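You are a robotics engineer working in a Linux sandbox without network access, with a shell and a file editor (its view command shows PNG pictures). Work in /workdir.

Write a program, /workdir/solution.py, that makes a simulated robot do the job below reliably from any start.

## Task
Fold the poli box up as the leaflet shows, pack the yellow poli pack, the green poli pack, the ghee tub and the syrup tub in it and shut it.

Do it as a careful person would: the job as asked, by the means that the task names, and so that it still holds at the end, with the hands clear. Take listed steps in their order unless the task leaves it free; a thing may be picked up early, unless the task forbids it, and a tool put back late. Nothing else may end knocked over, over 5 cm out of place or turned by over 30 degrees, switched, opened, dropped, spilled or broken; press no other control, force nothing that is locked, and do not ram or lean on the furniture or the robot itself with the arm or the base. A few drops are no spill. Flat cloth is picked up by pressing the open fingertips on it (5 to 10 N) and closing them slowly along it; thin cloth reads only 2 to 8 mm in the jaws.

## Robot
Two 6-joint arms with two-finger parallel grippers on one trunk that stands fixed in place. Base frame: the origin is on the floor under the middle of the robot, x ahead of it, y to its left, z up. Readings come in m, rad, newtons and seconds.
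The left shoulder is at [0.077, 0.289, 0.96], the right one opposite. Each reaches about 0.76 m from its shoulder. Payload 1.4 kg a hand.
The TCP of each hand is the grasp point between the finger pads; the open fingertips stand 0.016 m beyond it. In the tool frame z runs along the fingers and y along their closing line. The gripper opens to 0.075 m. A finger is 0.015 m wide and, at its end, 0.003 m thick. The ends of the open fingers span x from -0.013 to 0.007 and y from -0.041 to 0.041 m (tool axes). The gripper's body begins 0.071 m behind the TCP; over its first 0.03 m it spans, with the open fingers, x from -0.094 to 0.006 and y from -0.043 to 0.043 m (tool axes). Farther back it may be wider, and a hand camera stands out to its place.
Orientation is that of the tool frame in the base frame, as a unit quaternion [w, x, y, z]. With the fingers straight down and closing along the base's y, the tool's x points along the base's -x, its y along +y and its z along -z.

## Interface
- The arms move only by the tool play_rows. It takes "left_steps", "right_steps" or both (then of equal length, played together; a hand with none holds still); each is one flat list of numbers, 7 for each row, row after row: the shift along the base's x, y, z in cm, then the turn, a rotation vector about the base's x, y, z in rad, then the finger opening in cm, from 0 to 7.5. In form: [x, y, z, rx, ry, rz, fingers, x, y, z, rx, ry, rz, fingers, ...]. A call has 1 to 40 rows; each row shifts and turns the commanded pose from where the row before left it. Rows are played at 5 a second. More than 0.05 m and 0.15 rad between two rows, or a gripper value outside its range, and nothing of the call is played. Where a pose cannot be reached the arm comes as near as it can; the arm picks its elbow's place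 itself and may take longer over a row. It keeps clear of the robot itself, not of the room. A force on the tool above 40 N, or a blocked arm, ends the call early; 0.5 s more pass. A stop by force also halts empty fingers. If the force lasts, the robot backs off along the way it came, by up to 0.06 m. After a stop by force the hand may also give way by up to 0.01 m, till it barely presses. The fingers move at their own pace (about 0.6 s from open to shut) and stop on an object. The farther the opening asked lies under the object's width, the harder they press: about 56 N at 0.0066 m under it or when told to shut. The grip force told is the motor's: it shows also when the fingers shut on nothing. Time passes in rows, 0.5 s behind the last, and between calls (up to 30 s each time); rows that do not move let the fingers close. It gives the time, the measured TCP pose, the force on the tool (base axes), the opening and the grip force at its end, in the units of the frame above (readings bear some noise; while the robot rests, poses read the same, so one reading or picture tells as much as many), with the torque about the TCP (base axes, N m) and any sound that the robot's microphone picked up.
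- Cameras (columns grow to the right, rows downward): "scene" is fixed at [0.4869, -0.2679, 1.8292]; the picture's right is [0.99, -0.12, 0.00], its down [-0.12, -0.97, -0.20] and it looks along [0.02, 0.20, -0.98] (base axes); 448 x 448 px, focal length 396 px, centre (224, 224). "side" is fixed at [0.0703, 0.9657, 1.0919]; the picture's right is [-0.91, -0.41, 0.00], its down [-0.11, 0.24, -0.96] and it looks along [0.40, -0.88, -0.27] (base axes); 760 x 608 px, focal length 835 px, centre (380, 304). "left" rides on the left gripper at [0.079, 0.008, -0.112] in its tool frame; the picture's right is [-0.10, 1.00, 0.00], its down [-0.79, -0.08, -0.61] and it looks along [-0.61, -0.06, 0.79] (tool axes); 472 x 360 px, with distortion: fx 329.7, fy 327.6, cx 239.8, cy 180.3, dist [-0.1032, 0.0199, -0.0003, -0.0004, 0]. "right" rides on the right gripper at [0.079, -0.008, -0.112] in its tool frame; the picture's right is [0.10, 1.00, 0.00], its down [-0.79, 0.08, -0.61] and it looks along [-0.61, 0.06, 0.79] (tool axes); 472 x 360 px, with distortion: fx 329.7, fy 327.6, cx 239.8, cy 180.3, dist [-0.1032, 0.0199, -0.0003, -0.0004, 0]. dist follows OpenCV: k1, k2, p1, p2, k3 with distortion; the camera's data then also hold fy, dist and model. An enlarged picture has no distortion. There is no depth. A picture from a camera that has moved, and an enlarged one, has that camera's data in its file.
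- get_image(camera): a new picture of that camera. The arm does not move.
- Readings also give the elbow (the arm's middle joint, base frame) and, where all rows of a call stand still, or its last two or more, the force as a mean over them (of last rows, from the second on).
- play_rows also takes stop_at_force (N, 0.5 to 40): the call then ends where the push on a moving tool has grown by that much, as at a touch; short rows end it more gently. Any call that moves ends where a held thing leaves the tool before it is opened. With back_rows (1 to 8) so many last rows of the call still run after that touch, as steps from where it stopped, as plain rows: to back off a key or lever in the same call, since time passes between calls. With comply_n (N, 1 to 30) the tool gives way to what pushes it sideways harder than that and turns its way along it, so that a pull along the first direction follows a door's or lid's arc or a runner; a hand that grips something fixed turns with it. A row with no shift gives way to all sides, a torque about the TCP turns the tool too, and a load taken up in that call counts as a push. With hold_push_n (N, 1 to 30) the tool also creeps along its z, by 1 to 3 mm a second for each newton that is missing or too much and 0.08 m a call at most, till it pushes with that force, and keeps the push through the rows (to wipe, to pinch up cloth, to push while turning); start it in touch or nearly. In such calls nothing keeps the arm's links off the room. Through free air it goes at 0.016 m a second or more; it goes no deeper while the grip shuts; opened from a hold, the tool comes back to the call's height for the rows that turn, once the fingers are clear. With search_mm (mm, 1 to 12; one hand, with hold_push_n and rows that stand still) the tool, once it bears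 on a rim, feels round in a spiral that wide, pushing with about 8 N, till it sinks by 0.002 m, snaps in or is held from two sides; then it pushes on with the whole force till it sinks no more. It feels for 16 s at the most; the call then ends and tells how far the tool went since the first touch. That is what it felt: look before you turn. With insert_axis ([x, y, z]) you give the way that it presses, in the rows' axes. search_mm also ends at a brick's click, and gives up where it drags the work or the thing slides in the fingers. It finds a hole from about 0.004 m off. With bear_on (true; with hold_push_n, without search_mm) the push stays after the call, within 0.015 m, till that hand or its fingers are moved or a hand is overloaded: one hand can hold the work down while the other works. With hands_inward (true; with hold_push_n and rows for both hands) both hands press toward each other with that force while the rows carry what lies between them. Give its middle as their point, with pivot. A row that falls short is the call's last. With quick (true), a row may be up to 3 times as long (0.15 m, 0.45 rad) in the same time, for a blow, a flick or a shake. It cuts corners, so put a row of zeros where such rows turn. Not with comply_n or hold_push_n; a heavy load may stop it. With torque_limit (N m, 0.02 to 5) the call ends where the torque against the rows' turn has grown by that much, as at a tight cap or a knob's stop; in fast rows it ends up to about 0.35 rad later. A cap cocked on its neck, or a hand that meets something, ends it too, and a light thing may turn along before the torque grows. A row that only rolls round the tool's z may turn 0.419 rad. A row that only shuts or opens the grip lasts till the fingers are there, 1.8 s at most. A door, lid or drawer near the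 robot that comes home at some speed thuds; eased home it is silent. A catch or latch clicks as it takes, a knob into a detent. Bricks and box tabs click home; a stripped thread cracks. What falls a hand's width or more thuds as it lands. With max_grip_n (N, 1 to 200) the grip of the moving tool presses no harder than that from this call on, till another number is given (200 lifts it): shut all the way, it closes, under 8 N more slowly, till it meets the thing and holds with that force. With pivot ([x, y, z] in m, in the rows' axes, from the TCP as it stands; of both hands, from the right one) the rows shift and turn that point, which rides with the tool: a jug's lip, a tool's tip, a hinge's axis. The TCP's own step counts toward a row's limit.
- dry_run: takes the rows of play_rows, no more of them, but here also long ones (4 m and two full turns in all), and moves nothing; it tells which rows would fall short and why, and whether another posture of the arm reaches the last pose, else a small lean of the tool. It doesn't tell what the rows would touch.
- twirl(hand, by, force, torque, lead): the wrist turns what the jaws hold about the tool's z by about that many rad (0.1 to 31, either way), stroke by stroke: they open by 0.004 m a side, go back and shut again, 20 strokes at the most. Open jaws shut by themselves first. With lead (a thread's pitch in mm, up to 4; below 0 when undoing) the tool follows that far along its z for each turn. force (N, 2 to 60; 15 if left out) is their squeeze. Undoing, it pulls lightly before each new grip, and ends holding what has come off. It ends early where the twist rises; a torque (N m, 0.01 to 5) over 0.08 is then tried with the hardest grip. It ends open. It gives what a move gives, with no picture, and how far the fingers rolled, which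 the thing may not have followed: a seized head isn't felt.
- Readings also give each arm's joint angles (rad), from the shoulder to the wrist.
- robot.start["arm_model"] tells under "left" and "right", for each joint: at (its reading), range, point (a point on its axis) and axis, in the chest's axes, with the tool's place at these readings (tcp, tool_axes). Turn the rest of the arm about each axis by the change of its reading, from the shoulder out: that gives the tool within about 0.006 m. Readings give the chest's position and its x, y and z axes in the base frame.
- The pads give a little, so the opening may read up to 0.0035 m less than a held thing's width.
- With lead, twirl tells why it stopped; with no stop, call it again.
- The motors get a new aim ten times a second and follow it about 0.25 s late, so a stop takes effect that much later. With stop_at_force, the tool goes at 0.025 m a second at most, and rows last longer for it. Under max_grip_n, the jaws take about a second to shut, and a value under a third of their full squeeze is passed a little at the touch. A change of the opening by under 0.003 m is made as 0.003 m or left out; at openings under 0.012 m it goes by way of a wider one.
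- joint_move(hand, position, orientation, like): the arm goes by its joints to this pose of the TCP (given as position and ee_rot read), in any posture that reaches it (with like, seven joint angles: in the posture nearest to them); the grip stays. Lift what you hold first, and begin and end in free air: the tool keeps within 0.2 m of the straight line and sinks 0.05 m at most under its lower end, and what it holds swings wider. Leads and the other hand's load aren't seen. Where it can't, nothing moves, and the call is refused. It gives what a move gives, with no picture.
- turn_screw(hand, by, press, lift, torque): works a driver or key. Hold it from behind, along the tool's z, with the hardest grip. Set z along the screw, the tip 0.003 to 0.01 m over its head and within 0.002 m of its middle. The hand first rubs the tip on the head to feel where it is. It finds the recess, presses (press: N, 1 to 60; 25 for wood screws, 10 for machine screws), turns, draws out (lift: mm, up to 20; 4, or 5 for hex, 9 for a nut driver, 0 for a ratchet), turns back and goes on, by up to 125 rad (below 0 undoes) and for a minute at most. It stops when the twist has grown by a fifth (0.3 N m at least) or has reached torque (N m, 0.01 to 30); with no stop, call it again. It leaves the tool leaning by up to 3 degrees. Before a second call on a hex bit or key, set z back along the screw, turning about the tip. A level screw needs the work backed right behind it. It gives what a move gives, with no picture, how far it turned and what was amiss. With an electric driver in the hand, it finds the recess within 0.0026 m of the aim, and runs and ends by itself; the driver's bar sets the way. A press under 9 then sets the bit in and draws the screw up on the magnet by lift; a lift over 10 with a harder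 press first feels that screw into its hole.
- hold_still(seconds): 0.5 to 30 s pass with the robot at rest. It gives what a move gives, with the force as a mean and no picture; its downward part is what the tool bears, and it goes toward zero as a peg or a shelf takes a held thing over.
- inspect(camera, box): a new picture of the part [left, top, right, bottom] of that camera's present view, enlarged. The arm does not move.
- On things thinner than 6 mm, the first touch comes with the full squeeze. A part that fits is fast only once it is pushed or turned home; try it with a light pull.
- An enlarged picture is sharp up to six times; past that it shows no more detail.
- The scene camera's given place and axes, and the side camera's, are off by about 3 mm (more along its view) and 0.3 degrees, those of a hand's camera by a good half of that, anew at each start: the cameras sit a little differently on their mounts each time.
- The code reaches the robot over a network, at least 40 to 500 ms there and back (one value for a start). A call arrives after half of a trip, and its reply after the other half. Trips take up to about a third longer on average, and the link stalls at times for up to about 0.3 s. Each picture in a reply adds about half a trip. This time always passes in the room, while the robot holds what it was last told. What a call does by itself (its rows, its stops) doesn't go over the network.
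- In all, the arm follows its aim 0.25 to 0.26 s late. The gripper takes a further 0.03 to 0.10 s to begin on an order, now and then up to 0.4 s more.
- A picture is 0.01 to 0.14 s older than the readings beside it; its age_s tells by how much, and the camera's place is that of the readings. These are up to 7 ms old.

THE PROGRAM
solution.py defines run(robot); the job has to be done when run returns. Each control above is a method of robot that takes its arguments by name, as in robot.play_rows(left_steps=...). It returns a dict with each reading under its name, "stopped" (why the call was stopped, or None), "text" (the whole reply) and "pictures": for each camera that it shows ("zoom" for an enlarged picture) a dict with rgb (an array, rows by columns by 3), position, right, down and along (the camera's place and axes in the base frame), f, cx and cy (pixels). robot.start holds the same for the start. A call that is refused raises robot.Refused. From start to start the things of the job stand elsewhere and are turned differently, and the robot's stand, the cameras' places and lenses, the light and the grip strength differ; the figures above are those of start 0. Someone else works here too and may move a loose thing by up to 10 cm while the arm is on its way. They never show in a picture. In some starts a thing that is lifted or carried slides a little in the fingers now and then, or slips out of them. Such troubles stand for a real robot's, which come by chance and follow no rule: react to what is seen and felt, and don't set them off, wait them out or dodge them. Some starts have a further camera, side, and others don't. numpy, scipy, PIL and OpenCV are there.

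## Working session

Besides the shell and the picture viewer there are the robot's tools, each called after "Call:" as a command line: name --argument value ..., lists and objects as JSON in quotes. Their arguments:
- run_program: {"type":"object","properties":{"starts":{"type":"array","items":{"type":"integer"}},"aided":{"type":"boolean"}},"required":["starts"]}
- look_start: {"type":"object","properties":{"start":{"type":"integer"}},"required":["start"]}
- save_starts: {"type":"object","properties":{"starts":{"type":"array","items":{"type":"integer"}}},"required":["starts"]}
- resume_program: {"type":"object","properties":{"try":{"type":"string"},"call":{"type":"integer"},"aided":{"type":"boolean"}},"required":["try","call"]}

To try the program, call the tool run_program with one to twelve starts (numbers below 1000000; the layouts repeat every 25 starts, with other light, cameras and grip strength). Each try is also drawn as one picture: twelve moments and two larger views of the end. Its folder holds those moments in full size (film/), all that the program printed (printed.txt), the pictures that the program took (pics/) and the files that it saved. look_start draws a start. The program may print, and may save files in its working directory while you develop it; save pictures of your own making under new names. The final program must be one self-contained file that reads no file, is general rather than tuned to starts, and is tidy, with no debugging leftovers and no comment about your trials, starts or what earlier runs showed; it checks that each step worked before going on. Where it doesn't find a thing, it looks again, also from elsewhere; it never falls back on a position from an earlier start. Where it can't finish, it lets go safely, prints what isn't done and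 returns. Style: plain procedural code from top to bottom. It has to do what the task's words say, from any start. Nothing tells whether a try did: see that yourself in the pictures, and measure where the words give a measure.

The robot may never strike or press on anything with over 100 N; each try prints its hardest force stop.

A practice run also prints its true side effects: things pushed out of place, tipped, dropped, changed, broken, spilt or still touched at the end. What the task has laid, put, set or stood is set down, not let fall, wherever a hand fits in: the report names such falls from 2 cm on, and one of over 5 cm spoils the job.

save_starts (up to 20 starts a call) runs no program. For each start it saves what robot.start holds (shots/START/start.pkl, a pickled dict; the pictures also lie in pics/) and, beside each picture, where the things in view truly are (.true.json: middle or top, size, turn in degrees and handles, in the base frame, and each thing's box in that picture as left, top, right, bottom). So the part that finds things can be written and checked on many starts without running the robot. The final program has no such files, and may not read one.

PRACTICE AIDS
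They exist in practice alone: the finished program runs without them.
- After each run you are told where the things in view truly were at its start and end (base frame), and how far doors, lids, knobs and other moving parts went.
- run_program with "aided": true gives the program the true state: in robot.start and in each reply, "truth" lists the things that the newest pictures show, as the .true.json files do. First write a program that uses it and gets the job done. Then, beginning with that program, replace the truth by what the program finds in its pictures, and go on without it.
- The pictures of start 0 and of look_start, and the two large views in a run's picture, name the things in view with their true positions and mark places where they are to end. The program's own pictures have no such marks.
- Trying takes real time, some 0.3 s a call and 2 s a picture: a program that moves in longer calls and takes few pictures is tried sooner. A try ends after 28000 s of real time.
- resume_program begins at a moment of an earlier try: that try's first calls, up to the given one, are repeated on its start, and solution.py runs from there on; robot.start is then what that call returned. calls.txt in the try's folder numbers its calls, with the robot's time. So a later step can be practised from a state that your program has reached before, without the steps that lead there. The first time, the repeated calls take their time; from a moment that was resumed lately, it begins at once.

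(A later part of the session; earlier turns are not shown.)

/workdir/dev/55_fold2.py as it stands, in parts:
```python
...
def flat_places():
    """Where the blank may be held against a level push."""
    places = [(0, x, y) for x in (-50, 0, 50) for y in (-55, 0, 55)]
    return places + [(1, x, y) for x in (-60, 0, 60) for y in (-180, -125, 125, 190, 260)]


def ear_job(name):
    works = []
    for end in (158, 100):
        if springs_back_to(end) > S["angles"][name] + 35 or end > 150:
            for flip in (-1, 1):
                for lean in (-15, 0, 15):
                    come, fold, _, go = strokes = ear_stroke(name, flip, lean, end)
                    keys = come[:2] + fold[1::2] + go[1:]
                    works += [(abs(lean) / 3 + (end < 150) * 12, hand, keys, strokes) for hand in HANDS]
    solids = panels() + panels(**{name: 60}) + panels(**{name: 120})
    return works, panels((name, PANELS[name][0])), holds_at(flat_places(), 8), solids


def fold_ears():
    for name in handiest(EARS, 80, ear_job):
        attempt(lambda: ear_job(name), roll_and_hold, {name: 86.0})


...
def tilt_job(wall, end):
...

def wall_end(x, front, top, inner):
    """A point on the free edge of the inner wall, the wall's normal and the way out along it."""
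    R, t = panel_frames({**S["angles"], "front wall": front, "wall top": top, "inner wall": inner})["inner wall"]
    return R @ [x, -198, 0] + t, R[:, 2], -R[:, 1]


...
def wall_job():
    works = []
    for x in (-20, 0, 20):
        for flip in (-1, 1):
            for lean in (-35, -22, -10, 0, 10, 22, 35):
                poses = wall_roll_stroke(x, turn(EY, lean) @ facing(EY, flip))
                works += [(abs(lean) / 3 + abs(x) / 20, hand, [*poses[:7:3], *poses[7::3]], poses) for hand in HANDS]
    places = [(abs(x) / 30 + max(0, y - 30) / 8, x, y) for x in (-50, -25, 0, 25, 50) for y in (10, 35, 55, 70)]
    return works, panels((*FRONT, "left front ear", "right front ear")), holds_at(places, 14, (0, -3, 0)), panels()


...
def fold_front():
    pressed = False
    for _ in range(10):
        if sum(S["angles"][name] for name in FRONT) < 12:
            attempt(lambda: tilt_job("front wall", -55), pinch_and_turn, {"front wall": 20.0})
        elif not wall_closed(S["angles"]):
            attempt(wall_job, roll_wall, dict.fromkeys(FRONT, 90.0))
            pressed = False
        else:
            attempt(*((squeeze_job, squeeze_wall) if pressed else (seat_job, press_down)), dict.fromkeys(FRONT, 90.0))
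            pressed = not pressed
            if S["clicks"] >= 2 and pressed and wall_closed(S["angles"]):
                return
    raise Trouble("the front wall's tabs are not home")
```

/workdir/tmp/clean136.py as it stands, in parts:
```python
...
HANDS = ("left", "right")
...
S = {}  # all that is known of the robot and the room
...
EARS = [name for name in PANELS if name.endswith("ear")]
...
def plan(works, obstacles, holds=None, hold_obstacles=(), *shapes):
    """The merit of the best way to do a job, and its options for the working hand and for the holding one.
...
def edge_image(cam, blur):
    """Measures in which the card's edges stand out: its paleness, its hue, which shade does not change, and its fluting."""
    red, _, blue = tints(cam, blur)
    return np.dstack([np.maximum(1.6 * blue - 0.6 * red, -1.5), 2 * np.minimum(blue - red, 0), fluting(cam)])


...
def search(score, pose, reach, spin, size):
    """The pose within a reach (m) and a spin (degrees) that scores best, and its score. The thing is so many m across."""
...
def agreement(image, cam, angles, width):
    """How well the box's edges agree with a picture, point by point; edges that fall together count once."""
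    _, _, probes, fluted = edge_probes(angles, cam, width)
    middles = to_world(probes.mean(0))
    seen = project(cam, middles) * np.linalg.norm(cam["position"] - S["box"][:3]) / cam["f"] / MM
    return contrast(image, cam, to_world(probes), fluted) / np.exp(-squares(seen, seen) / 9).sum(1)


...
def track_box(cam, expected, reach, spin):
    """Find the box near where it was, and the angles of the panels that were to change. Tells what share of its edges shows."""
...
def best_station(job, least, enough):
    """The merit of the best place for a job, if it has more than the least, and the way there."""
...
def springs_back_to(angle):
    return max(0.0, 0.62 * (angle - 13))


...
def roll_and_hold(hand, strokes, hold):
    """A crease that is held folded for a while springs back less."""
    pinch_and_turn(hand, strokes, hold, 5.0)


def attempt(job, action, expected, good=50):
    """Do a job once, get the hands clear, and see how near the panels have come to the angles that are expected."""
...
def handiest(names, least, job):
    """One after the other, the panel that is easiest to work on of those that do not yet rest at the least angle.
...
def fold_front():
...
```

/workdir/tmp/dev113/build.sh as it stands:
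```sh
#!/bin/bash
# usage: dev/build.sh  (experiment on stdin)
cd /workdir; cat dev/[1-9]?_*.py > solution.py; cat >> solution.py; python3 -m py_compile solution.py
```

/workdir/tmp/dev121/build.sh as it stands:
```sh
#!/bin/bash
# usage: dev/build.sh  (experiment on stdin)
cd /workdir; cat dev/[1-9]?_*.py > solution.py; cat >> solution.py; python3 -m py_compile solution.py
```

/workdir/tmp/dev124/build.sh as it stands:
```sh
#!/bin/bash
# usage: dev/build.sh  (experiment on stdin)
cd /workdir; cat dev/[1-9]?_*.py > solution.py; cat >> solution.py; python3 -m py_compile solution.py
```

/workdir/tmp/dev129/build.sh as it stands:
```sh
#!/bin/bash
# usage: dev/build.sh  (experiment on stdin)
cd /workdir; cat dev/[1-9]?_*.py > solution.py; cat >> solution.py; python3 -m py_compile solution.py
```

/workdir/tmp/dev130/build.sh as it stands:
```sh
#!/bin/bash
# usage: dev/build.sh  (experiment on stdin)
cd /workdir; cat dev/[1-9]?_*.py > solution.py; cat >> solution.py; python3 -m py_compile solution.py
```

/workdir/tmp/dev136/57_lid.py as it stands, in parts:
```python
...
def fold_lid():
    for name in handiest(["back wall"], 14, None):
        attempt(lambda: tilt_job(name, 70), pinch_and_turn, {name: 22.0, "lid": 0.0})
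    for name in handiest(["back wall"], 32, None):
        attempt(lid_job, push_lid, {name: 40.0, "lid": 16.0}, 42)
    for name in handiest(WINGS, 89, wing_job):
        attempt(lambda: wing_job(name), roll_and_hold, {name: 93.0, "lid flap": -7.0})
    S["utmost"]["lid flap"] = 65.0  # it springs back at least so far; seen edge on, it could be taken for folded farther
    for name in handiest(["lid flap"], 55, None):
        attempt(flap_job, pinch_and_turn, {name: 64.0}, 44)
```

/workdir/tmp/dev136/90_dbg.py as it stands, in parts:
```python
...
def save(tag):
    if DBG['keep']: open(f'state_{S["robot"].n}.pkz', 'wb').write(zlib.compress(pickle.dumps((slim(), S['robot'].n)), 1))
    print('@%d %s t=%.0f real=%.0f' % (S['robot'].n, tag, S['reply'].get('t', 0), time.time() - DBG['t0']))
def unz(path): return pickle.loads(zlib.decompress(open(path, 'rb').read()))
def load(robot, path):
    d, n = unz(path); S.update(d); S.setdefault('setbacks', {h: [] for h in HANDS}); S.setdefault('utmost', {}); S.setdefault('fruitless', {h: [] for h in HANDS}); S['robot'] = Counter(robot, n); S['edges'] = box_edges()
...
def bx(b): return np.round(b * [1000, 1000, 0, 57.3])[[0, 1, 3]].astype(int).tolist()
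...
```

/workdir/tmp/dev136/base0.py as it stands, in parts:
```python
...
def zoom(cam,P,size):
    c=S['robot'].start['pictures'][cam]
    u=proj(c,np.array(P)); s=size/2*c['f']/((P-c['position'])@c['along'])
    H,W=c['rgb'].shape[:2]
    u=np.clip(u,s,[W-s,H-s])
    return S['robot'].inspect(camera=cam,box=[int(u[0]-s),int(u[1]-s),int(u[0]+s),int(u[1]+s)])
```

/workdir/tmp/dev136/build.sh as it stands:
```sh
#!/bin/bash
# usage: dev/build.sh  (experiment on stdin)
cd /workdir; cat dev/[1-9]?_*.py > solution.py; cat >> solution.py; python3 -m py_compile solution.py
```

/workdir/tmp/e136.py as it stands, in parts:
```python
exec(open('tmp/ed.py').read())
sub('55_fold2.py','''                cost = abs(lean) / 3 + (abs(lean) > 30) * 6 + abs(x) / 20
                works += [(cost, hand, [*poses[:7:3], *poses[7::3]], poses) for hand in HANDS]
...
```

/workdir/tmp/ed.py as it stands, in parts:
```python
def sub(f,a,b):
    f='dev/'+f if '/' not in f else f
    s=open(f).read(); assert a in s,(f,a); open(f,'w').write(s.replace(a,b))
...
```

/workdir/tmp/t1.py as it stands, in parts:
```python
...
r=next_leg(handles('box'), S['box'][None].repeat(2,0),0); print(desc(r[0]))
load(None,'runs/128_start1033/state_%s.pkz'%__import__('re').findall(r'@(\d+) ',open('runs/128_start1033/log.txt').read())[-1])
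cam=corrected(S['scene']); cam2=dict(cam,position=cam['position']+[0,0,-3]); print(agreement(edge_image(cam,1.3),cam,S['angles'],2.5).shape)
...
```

```bash
cd /workdir; grep -h -A4 "^roll_and_hold [LR][BF]E" runs/129_start*/log.txt runs/130_start*/log.txt runs/128_start*/log.txt | grep "see box" | awk '{print}' | grep -E "E=(-?[0-9]|[1-7][0-9])\b" | cut -c1-120 | head -40; echo; grep -c "^roll_and_hold [LR][BF]E" runs/129_start*/log.txt runs/130_start*/log.txt | cut -d: -f2 | tr '\n' ' '; echo; grep -c "^pinch_and_turn BW" runs/12[489]_start*/log.txt runs/130_start*/log.txt | cut -d: -f2 | tr '\n' ' '; echo;  grep -c "^pinch_and_turn FW" runs/12[489]_start*/log.txt runs/130_start*/log.txt | cut -d: -f2 | tr '\n' ' '
```

```text
    see box #257 q0.97  d[-1, 0, 0] RBE=57
    see box #195 q0.99  d[-1, 0, 0] RFE=54
    see box #260 q1.00  d[-6, -6, 0] RBE=54
    see box #265 q0.98  d[0, 0, 0] LBE=54
    see box #226 q0.97  d[-6, 1, 1] LBE=53
    see box #163 q0.97  d[-1, 0, 0] RBE=56
    see box #168 q0.96  d[0, 1, 1] LS=86 LBE=54
    see box #223 q0.91  d[-5, 0, 2] RBE=53
    see box #179 q0.98  d[1, 0, -1] RBE=56
    see box #154 q0.98  d[-4, -3, 0] RS=84 RBE=56
    see box #231 q0.98  d[0, 0, 0] LBE=53
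    see box #190 q1.00  d[-1, 0, 0] RBE=55
    see box #213 q1.00  d[0, 0, 0] LBE=53
    see box #210 q0.99  d[0, 0, 0] LS=86 LBE=55
    see box #231 q0.99  d[1, 0, 0] RBE=55
    see box #309 q0.99  d[0, 0, 0] LBE=52
    see box #172 q0.93  d[0, 0, 0] RFE=57
    see box #182 q0.96  d[-3, 1, -1] LS=89 RFE=54
    see box #251 q1.00  d[-1, 0, 0] LBE=54
    see box #210 q0.96  d[0, 0, 0] LBE=56
    see box #165 q0.98  d[-1, 0, 0] RBE=56
    see box #207 q0.95  d[-3, -2, -1] RS=86 RBE=55
    see box #253 q0.98  d[0, 0, 0] RBE=55
    see box #183 q0.98  d[-6, -2, 3] LS=86 LBE=57

6 4 6 4 5 5 5 6 4 5 5 5 5 5 4 5 5 4 4 4 4 5 5 5 
1 1 1 1 1 1 1 1 1 1 1 1 1 0 1 1 0 1 1 1 1 0 1 1 1 1 1 1 1 1 1 1 1 1 1 1 1 1 1 1 1 1 1 1 1 1 1 0 
1 1 1 1 1 1 1 1 1 1 1 1 1 10 1 1 0 1 1 1 1 0 1 1 1 1 1 1 1 1 1 1 1 1 1 1 1 1 1 1 1 1 1 1 2 1 1 1 
```

```bash
cd /workdir; cat > tmp/e137.py <<'EOF'
exec(open('tmp/ed.py').read())
f='55_fold2.py'
sub(f,'''    return places + [(1, x, y) for x in (-60, 0, 60) for y in (-180, -125, 125, 190, 260)]
''','''    return places + [(1, x, y) for x in (-60, 0, 60) for y in (-180, -125, 125, 190, 260) if y > 0 or S["angles"]["front wall"] < 12]
''')
sub(f,'''(end < 150) * 12, hand, keys, strokes) for hand in HANDS]''','''(end < 150) * 12, hand, keys, (name, end, strokes)) for hand in HANDS]''')
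sub(f,'''def fold_ears():
    for name in handiest(EARS, 80, ear_job):
        attempt(lambda: ear_job(name), roll_and_hold, {name: 86.0})
''','''def roll_ear(hand, choice, hold):
    """An ear springs back at least so far; seen edge on, it could be taken for folded farther."""
    name, end, strokes = choice
    S["utmost"][name] = springs_back_to(end) + 12
    roll_and_hold(hand, strokes, hold)


def fold_ears():
    for name in handiest(EARS, 80, ear_job):
        attempt(lambda: ear_job(name), roll_ear, {name: 86.0})
''')
sub(f,'''def wall_end(x, front''','''def tip_box(wall, end, expected):
    """Let the table fold a wall. If it stays flat, an ear that sticks out over it may be in the way."""
    attempt(lambda: tilt_job(wall, end), pinch_and_turn, expected)
    if S["angles"][wall] < 8:
        look_at("box", dict.fromkeys(EARS[:2] if end < 0 else EARS[2:], 75.0))
        fold_ears()


def wall_end(x, front''')
sub(f,'''            attempt(lambda: tilt_job("front wall", -55), pinch_and_turn, {"front wall": 20.0})
''','''            tip_box("front wall", -55, {"front wall": 20.0})
''')
sub('57_lid.py','''        attempt(lambda: tilt_job(name, 70), pinch_and_turn, {name: 22.0, "lid": 0.0})
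''','''        tip_box(name, 70, {name: 22.0, "lid": 0.0})
''')
EOF
python3 tmp/e137.py; grep -n "flat_places" dev/*.py | cut -c1-120; grep -n "^def plan" -A45 dev/*.py | cut -d- -f3- | grep -n "\[3\]" ; grep -n "^def blame" -A10 dev/*.py | cut -d- -f3-; grep -n "^def views" -A16 dev/44_track.py | cut -d- -f2-; grep -n "^def measure" -A22 dev/44_track.py | cut -d- -f2-
cat > tmp/x137.py <<'EOF'
_roll = roll_ear
def roll_ear(hand, choice, hold):
    _roll(hand, choice, hold)
    if choice[1] < 150 and 'back' in choice[0] and not DBG.get('lie'): DBG['lie'] = choice[0]; S['utmost'].pop(choice[0])
_look = look_at
def look_at(name, expected={}):
    _look(name, expected)
    lie = DBG.get('lie')
    if lie and not DBG.get('over'):
        if len(expected) == 2 and lie in expected: DBG['over'] = True
        elif name == 'box': print('lie', lie, round(S['angles'][lie])); S['angles'][lie] = 86.
EOF
dev/build.sh < tmp/x137.py; python3 -c "
exec(open('/workdir/tmp/env.py').read()); print(EARS)"
```

```text
dev/55_fold2.py:25:def flat_places():
dev/55_fold2.py:41:    return works, panels((name, PANELS[name][0])), holds_at(flat_places(), 8), solids
49:    x, y = np.meshgrid(np.arange(PLAN[3]), np.arange(PLAN[4]), indexing="ij")
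dev/25_plan.py:127:def blame(*options):
    for _, hand, path, _ in filter(None, options):
        S["setbacks"][hand].append(path[-1])


def choose(works, holds):
    """The best pair of ranked options, one for each hand, in which the arms keep apart and the blank does not spin."""
    best = (-np.inf, None, None)
    for hand in HANDS:
        partners = [entry for entry in holds if entry[1][1] != hand]
        if not partners:
257:def views(name, expected):
    """Pictures to look for a thing in, each with the reach and spin of the search: first close, then wide, then from the hands."""
    yield corrected(scene_picture(surroundings(name, 0.02, expected))), 0.028, 10
    yield corrected(scene_picture(surroundings(name, 0.13, expected))), 0.14, 90 if name in GOODS else 36
    for hand in HANDS:
        for pose in viewpoints(hand, place_of(name), (0.27, 0.4), 2, 0.3):
            travel(hand, pose, 130)
            cam = corrected(hand_picture(hand))
            park(hand)
            yield cam, 0.12, 90 if name in GOODS else 36
    yield corrected(scene_picture(surroundings(name, 0.25, expected))), 0.2 + 0.1 * (name in GOODS), 180 if name == "box" else 90


def measure(name, cam, reach, spin, expected={}):
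    """Take note of where a picture shows a thing. Tells whether it does."""
    start, angles = place_of(name), dict(S["angles"])
    if name == "box":
270:def measure(name, cam, reach, spin, expected={}):
    """Take note of where a picture shows a thing. Tells whether it does."""
    start, angles = place_of(name), dict(S["angles"])
    if name == "box":
        quality = track_box(cam, expected, reach, spin) - 0.3
        pose, S["box"] = S["box"], start
    else:
        pose, quality = locate(name, cam, start, reach, spin)
        quality -= 0.43 * (name == "tray")
    if quality < 0.27:
        S["angles"] = angles
    elif name in GOODS:
        S["goods"][name] = pose
    else:
        shift(name, pose)
    return quality >= 0.27


def look_at(name, expected={}):
    """Measure anew where a thing is; of the box, also how the panels stand that were expected to change."""
    start, before = place_of(name), dict(S["angles"])
    for cam, reach, spin in views(name, expected):
        if measure(name, cam, reach, spin, expected):
['left front ear', 'right front ear', 'left back ear', 'right back ear']
```

Call:
run_program --starts '[1078]'

```text
start 1078: the program ran to its end; ended at 1680 s after 531 calls; force stops 1, the hardest at 40 N; side effects: none; picture: runs/137_start1078/film.png
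truly, at the start (base frame, m): poli box middle [0.401, 0.271, 0.741], turned 36.0 degrees; poli pack middle [0.54, -0.074, 0.757], turned 122.0 degrees; poli box inside top [0.4, 0.273, 0.743], turned 36.0 degrees; poli pack middle [0.607, -0.032, 0.757], turned 122.0 degrees; ghee tub middle [0.703, -0.024, 0.759], turned 122.0 degrees; syrup tub middle [0.655, 0.052, 0.759], turned 122.0 degrees; poli box left side middle [0.308, 0.203, 0.741], turned to 0.0 degrees (shut 90.0, open 0.0); poli box back wall middle [0.329, 0.368, 0.741], turned to -0.0 degrees (shut 90.0, open 0.0); poli box left back ear middle [0.237, 0.3, 0.741], turned to 0.0 degrees (shut 90.0, open 0.0); poli box front wall middle [0.472, 0.174, 0.741], turned to -0.0 degrees (shut 90.0, open 0.0); poli box right side middle [0.494, 0.34, 0.741], turned to 0.0 degrees (shut 90.0, open 0.0); poli box left front ear middle [0.38, 0.104, 0.741], turned to -0.0 degrees (shut 90.0, open 0.0); poli box wall top middle [0.489, 0.152, 0.741], turned to -0.0 degrees (shut 90.0, open 0.0); poli box right back ear middle [0.423, 0.436, 0.741], turned to 0.0 degrees (shut 90.0, open 0.0); poli box inner wall middle [0.505, 0.13, 0.741], turned to 0.0 degrees (shut 90.0, open 0.0); poli box lid middle [0.261, 0.462, 0.741], turned to 0.0 degrees (shut 90.0, open 0.0)
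truly, at the end (base frame, m): poli box middle [0.389, 0.181, 0.742], turned 35.0 degrees; poli pack middle [0.538, -0.068, 0.757], turned 123.0 degrees; poli box inside top [0.388, 0.182, 0.743], turned 35.0 degrees; poli pack middle [0.606, -0.023, 0.757], turned 124.0 degrees; ghee tub middle [0.701, -0.016, 0.759], turned 123.0 degrees; syrup tub middle [0.652, 0.06, 0.759], turned 123.0 degrees
truly, parts that move: poli box left side turns from 90 (shut) to 0 (open) degrees: 0 at the start, 0 to 160.2 on the way, 87.1 at the end; poli box back wall turns from 90 (shut) to 0 (open) degrees: -0 at the start, -2.5 to 0.8 on the way, -0 at the end; poli box left back ear turns from 90 (shut) to 0 (open) degrees: 0 at the start, -76.5 to 100.3 on the way, 54.2 at the end; poli box front wall turns from 90 (shut) to 0 (open) degrees: -0 at the start, -0.3 to 91.2 on the way, 12.9 at the end; poli box right side turns from 90 (shut) to 0 (open) degrees: 0 at the start, 0 to 159.6 on the way, 89.4 at the end; poli box left front ear turns from 90 (shut) to 0 (open) degrees: -0 at the start, -76.5 to 157.5 on the way, 74.2 at the end; poli box wall top turns from 90 (shut) to 0 (open) degrees: -0 at the start, -0.2 to 96.7 on the way, 50.1 at the end; poli box right back ear turns from 90 (shut) to 0 (open) degrees: 0 at the start, -74.8 to 157.5 on the way, 89.6 at the end
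```

```bash
cd /workdir; sed -n '/== fold in the ears/,$p' runs/137_start1078/log.txt | grep -v "drag\|pinch gap" | cut -c1-190 | head -120
```

```text
== fold in the ears
roll_ear LBE=86
  ready [515, 60, 114] merit 58 r c12 [-122, 123, 30] t1 r-38 l c0 [50, 0, 5] t0 r0 cpu 0
    see box #177 q0.96  d[1, -2, 1] LS=86 LBE=93
lie left back ear 93
@177 done t=610 real=393
roll_ear RFE=86
  ready [516, 58, 114] merit 50 l c17 [115, -118, 30] t13 r75 r c3 [0, 125, 6] t21 r0 cpu 0
    see box #192 q0.97  d[-4, -2, 1] RFE=54
lie left back ear 87
@192 done t=661 real=432
roll_ear LFE=86
  slide box [512, 56, 115] -> [432, 56, 45]
    see box #202 q0.96  d[1, 2, 0] RFE=58 LBE=81
lie left back ear 81
  ready [432, 57, 45] merit 68 r c0 [-115, -117, 30] t1 r109 l c2 [0, 190, 5] t0 r-38 cpu 3
    see box #217 q0.97  d[0, 0, 0] LFE=90 LBE=80
lie left back ear 80
@217 done t=741 real=494
roll_ear RBE=86
  ready [433, 58, 45] merit 56 l c12 [120, 125, 30] t1 r-69 r c2 [0, -55, 6] t21 r0 cpu 0
    see box #232 q0.95  d[-1, -1, 0] RS=85 LBE=81 RBE=53
lie left back ear 81
@232 done t=791 real=530
roll_ear RFE=86
  slide box [432, 57, 45] -> [392, 97, 45]
    see box #242 q0.95  d[3, 1, 0] 
lie left back ear 83
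  ready [394, 97, 45] merit 66 l c0 [57, -116, 32] t1 r100 r c4 [-60, -180, 6] t21 r35 cpu 2
    see box #257 q0.94  d[-1, 0, 0] RFE=91
lie left back ear 83
@257 done t=866 real=581
roll_ear RBE=86
  slide box [393, 97, 45] -> [393, 117, 35]
    see box #267 q0.96  d[1, 0, 0] 
lie left back ear 84
  ready [394, 116, 35] merit 68 l c0 [59, 118, 32] t1 r6 r c2 [-60, -125, 5] t0 r83 cpu 3
    see box #282 q0.95  d[-1, 0, 0] RBE=88
lie left back ear 84
@282 done t=940 real=635
@282 stage fold in the ears t=940 real=635
== lock the front wall
pinch_and_turn FW=20
  slide box [394, 116, 35] -> [474, 96, 35]
    see box #292 q0.96  d[1, 1, 0] 
lie left back ear 86
  ready [475, 97, 35] merit 69 r c0 [-92, -25, 23] t24 r101 None cpu 4
    see box #303 q0.97  d[3, -1, 0] FW=22
lie left back ear 83
@303 done t=996 real=671
roll_wall FW=90 WT=90 IW=90
  ready [477, 97, 35] merit 55 r c12 [6, -162, 64] t37 r-2 l c3 [0, 35, 6] t21 r41 cpu 0
   >> 310 _/g/work/_ ['stopped in row 15 (right hand): the force on the tool passed its limit at 40 N (the readings are from after the stop); the commanded pose is now the m']
setback: stopped in row 15 (right hand): the force on the tool passed its limit at 40 N (the readings are from after the stop); the commanded pose is now the measured one
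    see tray #321 q1.00  d[0, 0, 0]
    see box #322 q0.51 NO d[0, 0, 0] FW=22 WT=0 IW=0
    see box #323 WIDE q0.90  d[-27, 49, -2] LFE=93 LBE=83 FW=40 WT=16 IW=16
    see box #324 q0.96  d[0, 0, 0] FW=42 WT=15 IW=14
lie left back ear 84
@324 done t=1052 real=732
roll_wall FW=90 WT=90 IW=90
  ready [450, 145, 33] merit 58 r c8 [-14, -118, 79] t26 r4 l c3 [0, 35, 6] t21 r40 cpu 0
      work lag [ -6 -12  46] -2d F [  1  -1 -25]
      work lag [-1 -6  4] -0d F [ 0  1 -1]
setback: the inner wall has not gone down
    see tray #341 q1.00  d[0, 0, 0]
    see box #342 q0.89  d[0, 0, 0] LS=92 RS=91 FW=59 WT=38 IW=38
lie left back ear 84
@342 done t=1123 real=770
roll_wall FW=90 WT=90 IW=90
  slide box [450, 145, 33] -> [410, 105, 33]
    see box #352 q0.85  d[2, -1, 0] 
lie left back ear 84
  ready [412, 104, 33] merit 62 r c4 [-18, -75, 52] t24 r3 l c3 [0, 35, 6] t21 r40 cpu 3
   >> 358 _/g/work/_ ['stopped in row 19 (right hand): the held thing left the tool; the commanded pose is now the measured one']
      work lag [ -3 -35   3] -6d F [-11   2 -12]
setback: the front wall has not closed
    see tray #372 q1.00  d[0, 0, 0]
    see box #373 q0.87  d[-5, 8, 0] FW=30 WT=81 IW=88
lie left back ear 83
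@373 done t=1206 real=828
roll_wall FW=90 WT=90 IW=90
  ready [406, 112, 32] merit 57 r c7 [4, -86, 47] t31 r9 l c4 [25, 35, 6] t21 r40 cpu 0
      work lag [-5 11 -2] +0d F [ -3  -6 -11]
setback: the front wall has not closed
    see tray #390 q1.00  d[0, 0, 0]
    see box #391 q0.87  d[0, 0, 0] FW=28 WT=80 IW=87
lie left back ear 83
@391 done t=1262 real=863
roll_wall FW=90 WT=90 IW=90
  ready [407, 112, 33] merit 51 r c12 [6, -87, 48] t40 r13 l c4 [-25, 10, 6] t21 r82 cpu 0
      work lag [-16   6  -2] -1d F [  3  -5 -14]
setback: the front wall has not closed
    see tray #408 q1.00  d[0, 0, 0]
    see box #409 q0.86  d[0, 0, 0] LFE=76 FW=28 WT=81 IW=89
lie left back ear 83
@409 done t=1320 real=901
roll_wall FW=90 WT=90 IW=90
  slide box [407, 112, 33] -> [487, 32, 23]
    see box #419 q0.88  d[1, 2, 0] FW=31
lie left back ear 85
  ready [488, 34, 23] merit 58 r c8 [-16, -85, 47] t31 r6 l c3 [0, 35, 6] t21 r41 cpu 4
      work lag [-15   6  -3] +0d F [  1  -4 -12]
setback: the front wall has not closed
    see tray #436 q1.00  d[0, 0, 0]
    see box #437 q0.87  d[0, 0, 0] LFE=69 FW=31 WT=86 IW=70
lie left back ear 85
@437 done t=1402 real=953
roll_wall FW=90 WT=90 IW=90
  ready [488, 34, 23] merit 57 r c4 [-18, -85, 47] t24 r1 l c4 [25, 35, 6] t21 r41 cpu 0
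      work lag [-1 10 -3] +0d F [ -6  -6 -10]
setback: the front wall has not closed
    see tray #454 q1.00  d[0, 0, 0]
    see box #455 q0.88  d[0, 0, 0] LFE=75 FW=30 WT=87 IW=71
lie left back ear 85
@455 done t=1456 real=988
roll_wall FW=90 WT=90 IW=90
  ready [488, 33, 23] merit 54 r c8 [24, -86, 47] t31 r6 l c5 [0, 35, 7] t35 r47 cpu 0
      work lag [-12   9  -2] +0d F [ -7  -5 -12]
setback: the front wall has not closed
```

```bash
cd /workdir; python3 - <<'EOF'
import glob
from PIL import Image, ImageDraw
fs=sorted(glob.glob('runs/137_start1078/pics/*zoom.png'))
print([f.split('/')[-1][:3] for f in fs])
fs=[f for f in fs if 345<=int(f.split('/')[-1][:3])<=470][:16]
W=Image.new('RGB',(4*380,380*((len(fs)+3)//4)))
for k,f in enumerate(fs):
    i=Image.open(f).convert('RGB').resize((380,380)); ImageDraw.Draw(i).text((4,4),f[-12:],fill=(255,255,0)); W.paste(i,(k%4*380,k//4*380))
W.save('tmp/a.png')
EOF
grep -h -A3 "^roll_wall" runs/12[1489]_start*/log.txt runs/130_start*/log.txt | grep -v "slide\|^--\|drag\|pinch gap" | awk '/^roll_wall/{if(s)print s; s=""; next} {s=s" | "substr($0,1,75)} END{print s}' | grep -E "t(3[0-9]|4[0-9]) r-?[0-9]+ [lr] c" | cut -c1-220
```

```text
['006', '051', '071', '073', '075', '083', '086', '095', '098', '107', '109', '118', '119', '120', '123', '132', '134', '141', '144', '153', '154', '156', '168', '171', '177', '180', '188', '191', '201', '203', '218', '220', '234', '236', '245', '247', '261', '264', '278', '280', '288', '290', '304', '306', '315', '317', '331', '333', '341', '343', '353', '355', '372', '373', '374', '375', '377', '393', '394', '396', '405', '407', '425', '426', '429', '444', '445', '447', '463', '464', '466', '474', '477', '492', '493', '495', '511', '512', '514', '530', '531', '533', '548', '549', '551', '560',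 '562', '570', '572', '580', '582', '591']
 |   ready [474, 69, 36] merit 55 r c12 [6, -163, 64] t37 r-6 l c3 [0, 35, 6]  |       work lag [-12   0  -2] +1d F [  2  -1 -13] |     see box #297 q0.91  d[-15, 6, -1] FW=90 WT=90 IW=90
 |   ready [472, 11, 36] merit 51 r c13 [-14, -161, 65] t37 r-13 l c3 [0, 35,  |       work lag [-17   1  -1] +1d F [  0  -1 -15] |     see box #268 q0.98  d[-12, 7, 0] FW=90 WT=90 IW=90
 |   ready [483, 63, 38] merit 54 r c13 [-14, -162, 65] t37 r-9 l c3 [0, 35, 6 |       work lag [-15  -1  -2] +2d F [  4  -1 -14] |     see box #349 q0.85  d[-14, 6, 0] RFE=90 FW=90 WT=90 IW=90
 |   ready [477, 70, 35] merit 53 r c12 [6, -160, 66] t37 r-5 l c3 [0, 35, 6]  |       work lag [-16 -45  -2] -6d F [ -3   5 -13] | setback: the front wall has not closed
```

View /workdir/tmp/a.png

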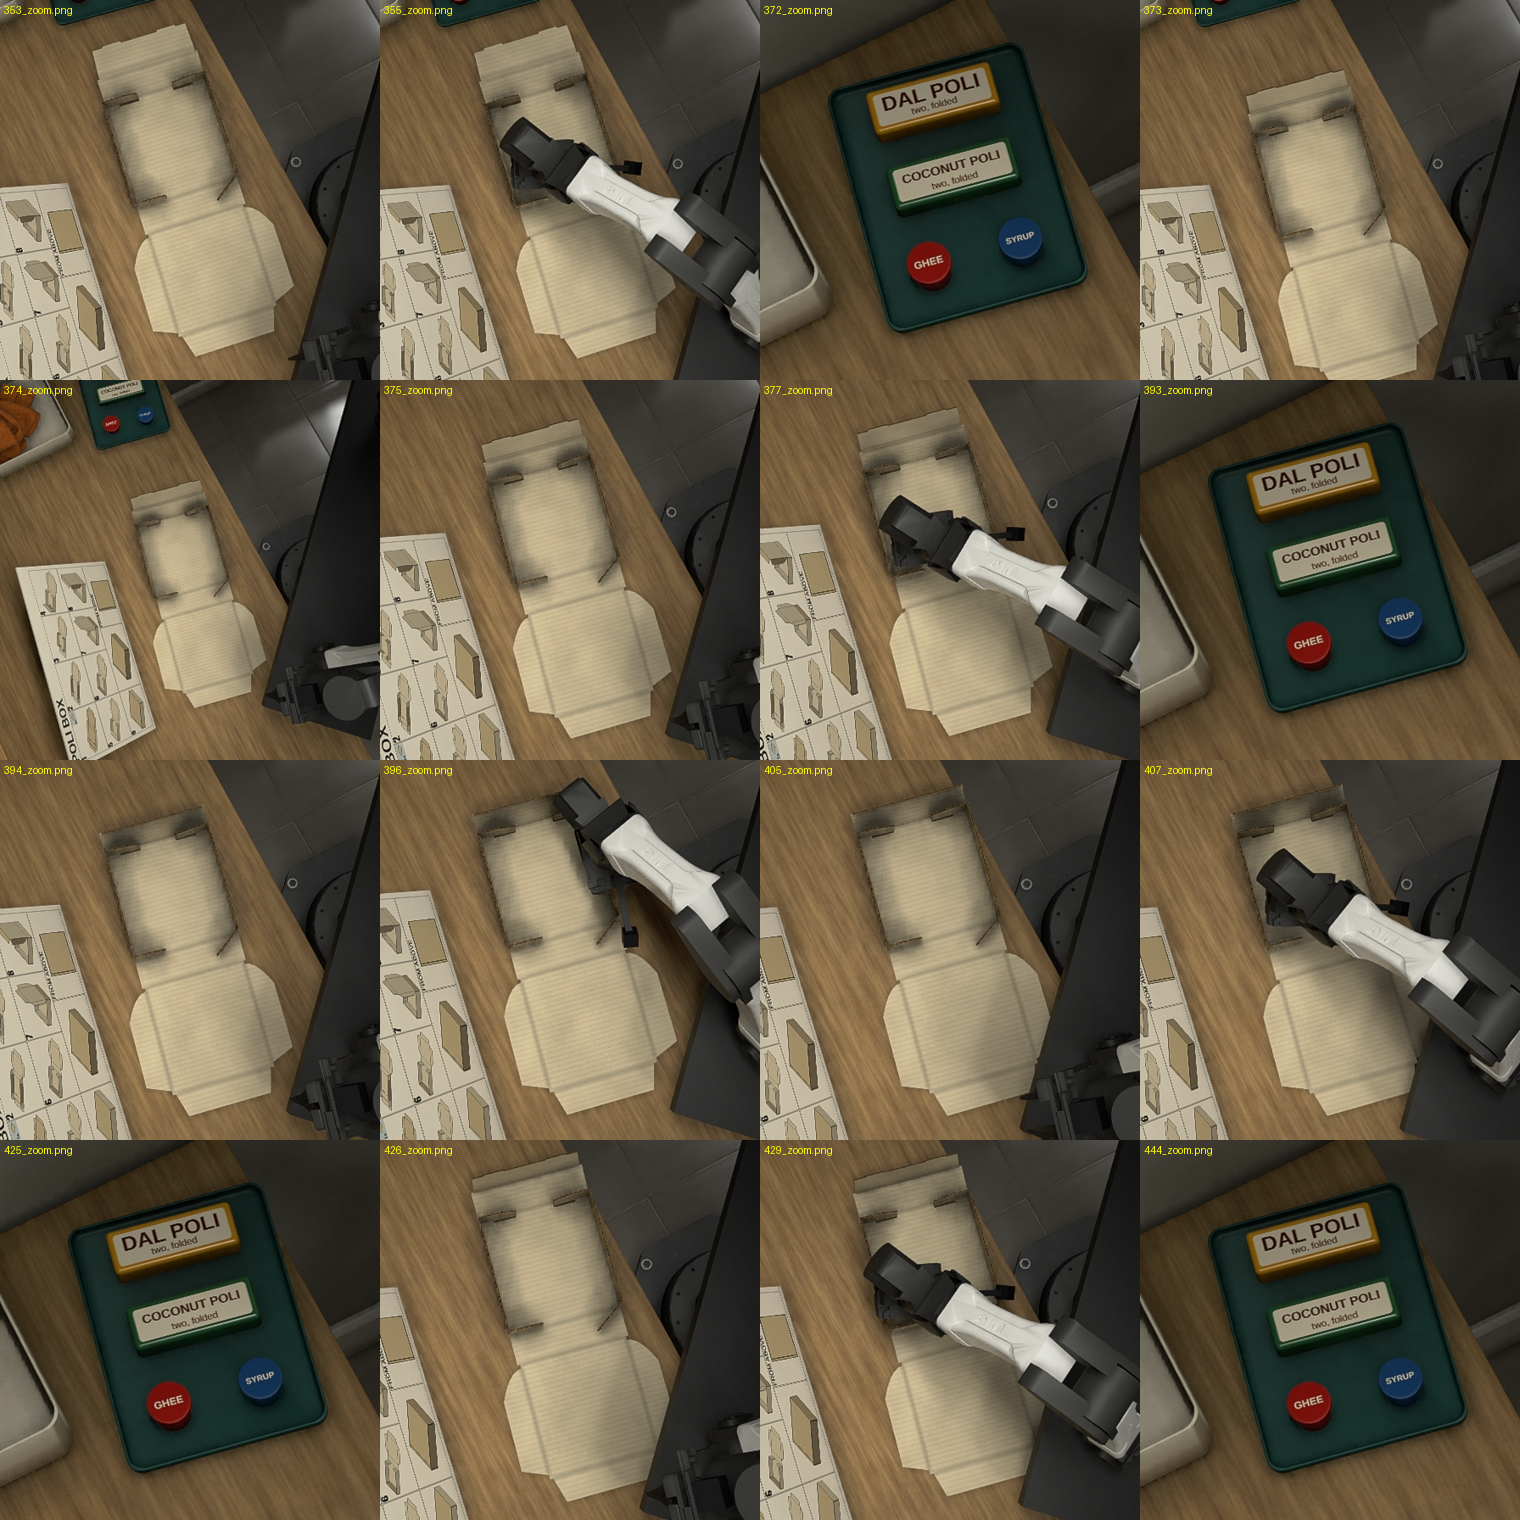

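```bash
cd /workdir; python3 - <<'EOF'
import glob,re,collections
R=collections.defaultdict(list)
for f in sorted(glob.glob('runs/1[12][0-9]_start*/log.txt')+glob.glob('runs/130_start*/log.txt')+glob.glob('runs/137_start*/log.txt')):
    t=open(f).read()
    if '== look round' not in t or '\nroll_wall' not in t: continue
    b=t.split('\nroll_wall')[1].split('\n@')[0]
    m=re.search(r'ready (\[.*?\]) merit (\d+) ([lr]) c(\d+) \[(.*?)\] t(\d+)',b)
    if not m: continue
    lag=re.search(r'work lag \[(.*?)\]',b); d=re.findall(r'see box.*d(\[.*?\])',b)
    R[int(m[6])].append((f.split('/')[1].replace('_start',':'),'setback' not in b, lag and lag[1].split(), d[-1] if d else None))
for k in sorted(R):
    print(k,sum(r[1] for r in R[k]),len(R[k]),[r[0] for r in R[k] if not r[1]])
    print('    ',[(' '.join(r[2] or []),r[3]) for r in R[k][-5:]])
EOF
grep -n "^def ready" -A32 dev/*.py | cut -d- -f3-
```

```text
14 26 27 ['129:1052']
     [('1 0 0', '[-7, 3, 0]'), ('', '[-4, 4, 0]'), ('-2 2 -2', '[-14, 13, -1]'), ('0 1 0', '[-4, 2, 0]'), ('-1 -1 0', '[-14, 7, -1]')]
15 3 3 []
     [('2 1 2', '[-12, -14, 1]'), ('0 0 0', '[1, -3, -1]'), ('3 -1 1', '[-9, -12, 0]')]
17 33 33 []
     [('7 -1 -3', '[-9, -10, 0]'), ('5 0 -1', '[-12, -10, 0]'), ('0 0 0', '[1, 12, 0]'), ('0 0 0', '[1, 1, 0]'), ('2 2 1', '[-12, 9, -1]')]
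26 10 11 ['119:151']
     [('18 4 -4', '[0, 0, 0]'), ('-11 -1 -2', '[-13, 6, -1]'), ('-11 0 -1', '[-14, 7, 0]'), ('-12 0 -4', '[-19, 6, -1]'), ('13 0 -4', '[0, 0, 0]')]
37 6 8 ['130:1076', '137:1078']
     [('-12 0 -2', '[-15, 6, -1]'), ('-17 1 -1', '[-12, 7, 0]'), ('-15 -1 -2', '[-14, 6, 0]'), ('-16 -45 -2', '[-2, 2, -1]'), ('', '[0, 0, 0]')]
dev/45_slide.py:272:def ready(job, good=50):
    """Bring the box to a place where a job can be done, and give the options for the two hands."""
    for _ in range(4):
        here = job()
        merit, work, hold = plan(*here)
        if merit > good:
            break
        better, path = best_station(here, merit + 2, good)
        for poor, least in ((good - 12, 8), (-50, 0)):
            if max(better, merit) < poor and stow_tray(least):
                merit, work, hold = plan(*here)
                better, path = best_station(here, merit + 2, good)
        if path is None:
            break
        slide("box", path)
        good, work = min(good, better - 8), None
    if not work:
        raise Setback("there is no room for it")
    return work, hold
```

```bash
cd /workdir; cat > tmp/e138.py <<'EOF'
exec(open('tmp/ed.py').read())
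sub('55_fold2.py','''                works += [(abs(lean) / 3 + abs(x) / 20, hand, [*poses[:7:3], *poses[7::3]], poses) for hand in HANDS]
''','''                cost = abs(lean) / 3 + (abs(lean) > 30) * 9 + abs(x) / 20
                works += [(cost, hand, [*poses[:7:3], *poses[7::3]], poses) for hand in HANDS]
''')
EOF
python3 tmp/e138.py; cat tmp/env.py; sed -n '/^def load/,/^def /p' dev/90_dbg.py | head -12; cat > tmp/o138.py <<'EOF'
exec(open('/workdir/tmp/env.py').read())
import glob,re
for f in sorted(glob.glob('runs/12[1489]_start*/log.txt')+glob.glob('runs/130_start*/log.txt')+glob.glob('runs/137_start*/log.txt'))[::-1]:
    t=open(f).read()
    if '== look round' not in t or '\nroll_wall' not in t: continue
    a,b=t.split('\nroll_wall')[:2]
    if not re.search(r'ready \[.*?\] merit \d+ [lr] c\d+ \[[^]]*\] t37',b.split('\n@')[0]): continue
    n=re.findall(r'@(\d+) done',a)[-1]
    S.update(unz(f.replace('log.txt','state_%s.pkz'%n))) if False else load(None, f.replace('log.txt','state_%s.pkz'%n))
    here=wall_job(); m,w,h=plan(*here); s='%s %s merit %.0f c%.0f'%(f[5:18],bx(S['box']),m,w[0] if w else -1)
    if m<=50:
        better,path=best_station(here,m+2,50); s+=' -> %.0f %s'%(better,None if path is None else bx(path[-1]))
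        if path is not None:
            S['box']=path[-1]; m,w,h=plan(*wall_job()); s+=' merit %.0f c%.0f'%(m,w[0])
    print(s,flush=True)
EOF
OMP_NUM_THREADS=1 timeout 200 python3 tmp/o138.py 2>&1 | tail -20
```

```text
import pickle,sys,glob,json,time,os
os.chdir('/workdir'); sys.path.insert(0,'tmp')
for f in sorted(glob.glob('dev/[1-9]?_*.py')): exec(compile(open(f).read(),f,'exec'))
class Fake:
    def __init__(s,i): s.start=pickle.load(open(f'shots/{i}/start.pkl','rb'))
def things(i): return json.load(open(glob.glob(f'shots/{i}/pics/*scene.true.json')[0]))['things']
def true_box(i):
    b=[t for t in things(i) if t['name']=='poli box'][0]; return np.array([*b['centre'][:2],.74,np.radians(b['yaw'])])
def load(robot, path):
    d, n = unz(path); S.update(d); S.setdefault('setbacks', {h: [] for h in HANDS}); S.setdefault('utmost', {}); S.setdefault('fruitless', {h: [] for h in HANDS}); S['robot'] = Counter(robot, n); S['edges'] = box_edges()
AB = lambda n: ''.join(w[0] for w in n.split()).upper()
def ang(A=None): return ' '.join('%s=%.0f' % (AB(k), v) for k, v in (A or S['angles']).items() if abs(v) > .5)
137_start1078 [477, 97, 35] merit 46 c21 -> 61 [417, 97, 25] merit 63 c3
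130_start1076 [477, 70, 35] merit 48 c8 -> 62 [437, 50, 25] merit 63 c3
130_start1072 [483, 63, 38] merit 45 c22 -> 62 [423, 63, 28] merit 63 c3
130_start1062 [472, 11, 36] merit 46 c8 -> 62 [452, 31, 16] merit 64 c1
129_start1053 [474, 69, 36] merit 46 c21 -> 61 [434, 89, 26] merit 62 c4
```

```bash
cd /workdir; cat > tmp/o139.py <<'EOF'
exec(open('/workdir/tmp/env.py').read())
import io,contextlib
load(None,'runs/137_start1078/state_303.pkz'); DBG['keep']=False
for n in (177,192,217,257,282,303,352,419):
    small,name,cam,reach,spin,expected,T=unz('runs/137_start1078/m_%d_B.pkz'%n)
    S.update(small); S['utmost']={}
    if n==177:
        A=dict(S['angles']); B=S['box'].copy()
        S['utmost']={'left back ear':66}; track_box(cam,expected,reach,spin); print('capped',round(S['angles']['left back ear']))
        S['angles']=A;S['box']=B;S['utmost']={}
    track_box(cam,expected,reach,spin)
    track_box(cam,dict.fromkeys(EARS[2:],75.),.028,10)
    soft=edge_image(cam,1.3)
    print(n,[round(S['angles'][k]) for k in EARS[2:]],[ (a,round(1.35*agreement(soft,cam,{**S['angles'],'left back ear':a},2.0).sum()-1.35*agreement(soft,cam,S['angles'],2.0).sum(),1)) for a in (45,51,54,57,66,75,81,87,93)],flush=True)
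EOF
OMP_NUM_THREADS=1 timeout 250 python3 tmp/o139.py 2>&1 | tail -20 | sed 's/np.float64//g'
cat > tmp/x138.py <<'EOF'
def run(robot):
    sys.stdout = open('log.txt', 'w', buffering=1)
    load(robot, '/workdir/runs/137_start1078/state_303.pkz')
    try:
        fold_front()
        for k, name in zip(range(3), handiest(["back wall"], 14, None)):
            tip_box(name, 70, {name: 22.0, "lid": 0.0})
    except Exception: traceback.print_exc(file=sys.stdout)
    print('END', ang())
EOF
dev/build.sh < tmp/x138.py
```

```text
capped 55
177 [93, -42] [(45, (-0.3)), (51, (0.2)), (54, (1.5)), (57, (2.1)), (66, (-1.5)), (75, (-0.9)), (81, (1.0)), (87, (1.7)), (93, (0.0))]
192 [93, -43] [(45, (-0.7)), (51, (0.2)), (54, (2.0)), (57, (2.1)), (66, (-1.2)), (75, (-0.9)), (81, (1.0)), (87, (2.4)), (93, (-0.0))]
217 [55, -41] [(45, (-9.1)), (51, (-3.8)), (54, (-0.2)), (57, (-1.8)), (66, (-9.4)), (75, (-9.3)), (81, (-9.0)), (87, (-10.6)), (93, (-9.6))]
257 [54, 53] [(45, (-8.2)), (51, (-3.6)), (54, (-0.0)), (57, (-2.1)), (66, (-7.0)), (75, (-7.8)), (81, (-7.6)), (87, (-9.0)), (93, (-9.2))]
282 [55, 88] [(45, (-9.0)), (51, (-3.7)), (54, (-0.2)), (57, (-1.5)), (66, (-6.2)), (75, (-7.5)), (81, (-8.1)), (87, (-9.2)), (93, (-9.1))]
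303 [53, 89] [(45, (-8.2)), (51, (-1.4)), (54, (-0.3)), (57, (-4.5)), (66, (-8.4)), (75, (-9.2)), (81, (-9.3)), (87, (-10.5)), (93, (-9.0))]
352 [54, 89] [(45, (-8.2)), (51, (-2.9)), (54, (0.0)), (57, (-2.2)), (66, (-8.8)), (75, (-8.5)), (81, (-8.9)), (87, (-10.1)), (93, (-9.7))]
419 [54, 89] [(45, (-9.5)), (51, (-2.0)), (54, (-0.1)), (57, (-3.4)), (66, (-9.1)), (75, (-9.2)), (81, (-9.2)), (87, (-9.7)), (93, (-8.9))]
```

Call:
resume_program --try "137_start1078" --call 303

```text
start 1078: the program ran to its end; ended at 1246 s after 77 calls; force stops 0; side effects: poli tray was pushed out of place; picture: runs/138_start1078/film.png
truly, at the start (base frame, m): poli box middle [0.401, 0.271, 0.741], turned 36.0 degrees; poli pack middle [0.54, -0.074, 0.757], turned 122.0 degrees; poli box inside top [0.4, 0.273, 0.743], turned 36.0 degrees; poli pack middle [0.607, -0.032, 0.757], turned 122.0 degrees; ghee tub middle [0.703, -0.024, 0.759], turned 122.0 degrees; syrup tub middle [0.655, 0.052, 0.759], turned 122.0 degrees; poli box left side middle [0.308, 0.203, 0.741], turned to 0.0 degrees (shut 90.0, open 0.0); poli box back wall middle [0.329, 0.368, 0.741], turned to -0.0 degrees (shut 90.0, open 0.0); poli box left back ear middle [0.237, 0.3, 0.741], turned to 0.0 degrees (shut 90.0, open 0.0); poli box front wall middle [0.472, 0.174, 0.741], turned to -0.0 degrees (shut 90.0, open 0.0); poli box right side middle [0.494, 0.34, 0.741], turned to 0.0 degrees (shut 90.0, open 0.0); poli box left front ear middle [0.38, 0.104, 0.741], turned to -0.0 degrees (shut 90.0, open 0.0); poli box wall top middle [0.489, 0.152, 0.741], turned to -0.0 degrees (shut 90.0, open 0.0); poli box right back ear middle [0.423, 0.436, 0.741], turned to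 0.0 degrees (shut 90.0, open 0.0); poli box inner wall middle [0.505, 0.13, 0.741], turned to 0.0 degrees (shut 90.0, open 0.0); poli box lid middle [0.261, 0.462, 0.741], turned to 0.0 degrees (shut 90.0, open 0.0)
truly, at the end (base frame, m): poli box middle [0.494, -0.008, 0.741], turned 44.0 degrees; poli pack middle [0.768, -0.28, 0.757], turned -147.0 degrees; poli box inside top [0.493, -0.007, 0.743], turned 44.0 degrees; poli pack middle [0.725, -0.212, 0.757], turned -147.0 degrees; ghee tub middle [0.716, -0.117, 0.759], turned -147.0 degrees; syrup tub middle [0.641, -0.166, 0.759], turned -147.0 degrees; poli box lid flap middle [0.271, 0.222, 0.852], turned to 0.3 degrees (shut 90.0, open 0.0)
truly, parts that move: poli box left side turns from 90 (shut) to 0 (open) degrees: 0 at the start, 0 to 160.2 on the way, 90.4 at the end; poli box back wall turns from 90 (shut) to 0 (open) degrees: -0 at the start, -4.8 to 64.7 on the way, 18.7 at the end; poli box left back ear turns from 90 (shut) to 0 (open) degrees: 0 at the start, -76.5 to 157.3 on the way, 89.8 at the end; poli box front wall turns from 90 (shut) to 0 (open) degrees: -0 at the start, -0.3 to 90.6 on the way, 89.4 at the end; poli box right side turns from 90 (shut) to 0 (open) degrees: 0 at the start, 0 to 159.6 on the way, 90.9 at the end; poli box left front ear turns from 90 (shut) to 0 (open) degrees: -0 at the start, -76.5 to 157.5 on the way, 89.6 at the end; poli box wall top turns from 90 (shut) to 0 (open) degrees: -0 at the start, -0.2 to 91.3 on the way, 91.2 at the end; poli box right back ear turns from 90 (shut) to 0 (open) degrees: 0 at the start, -74.8 to 157.5 on the way, 89.7 at the end
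```

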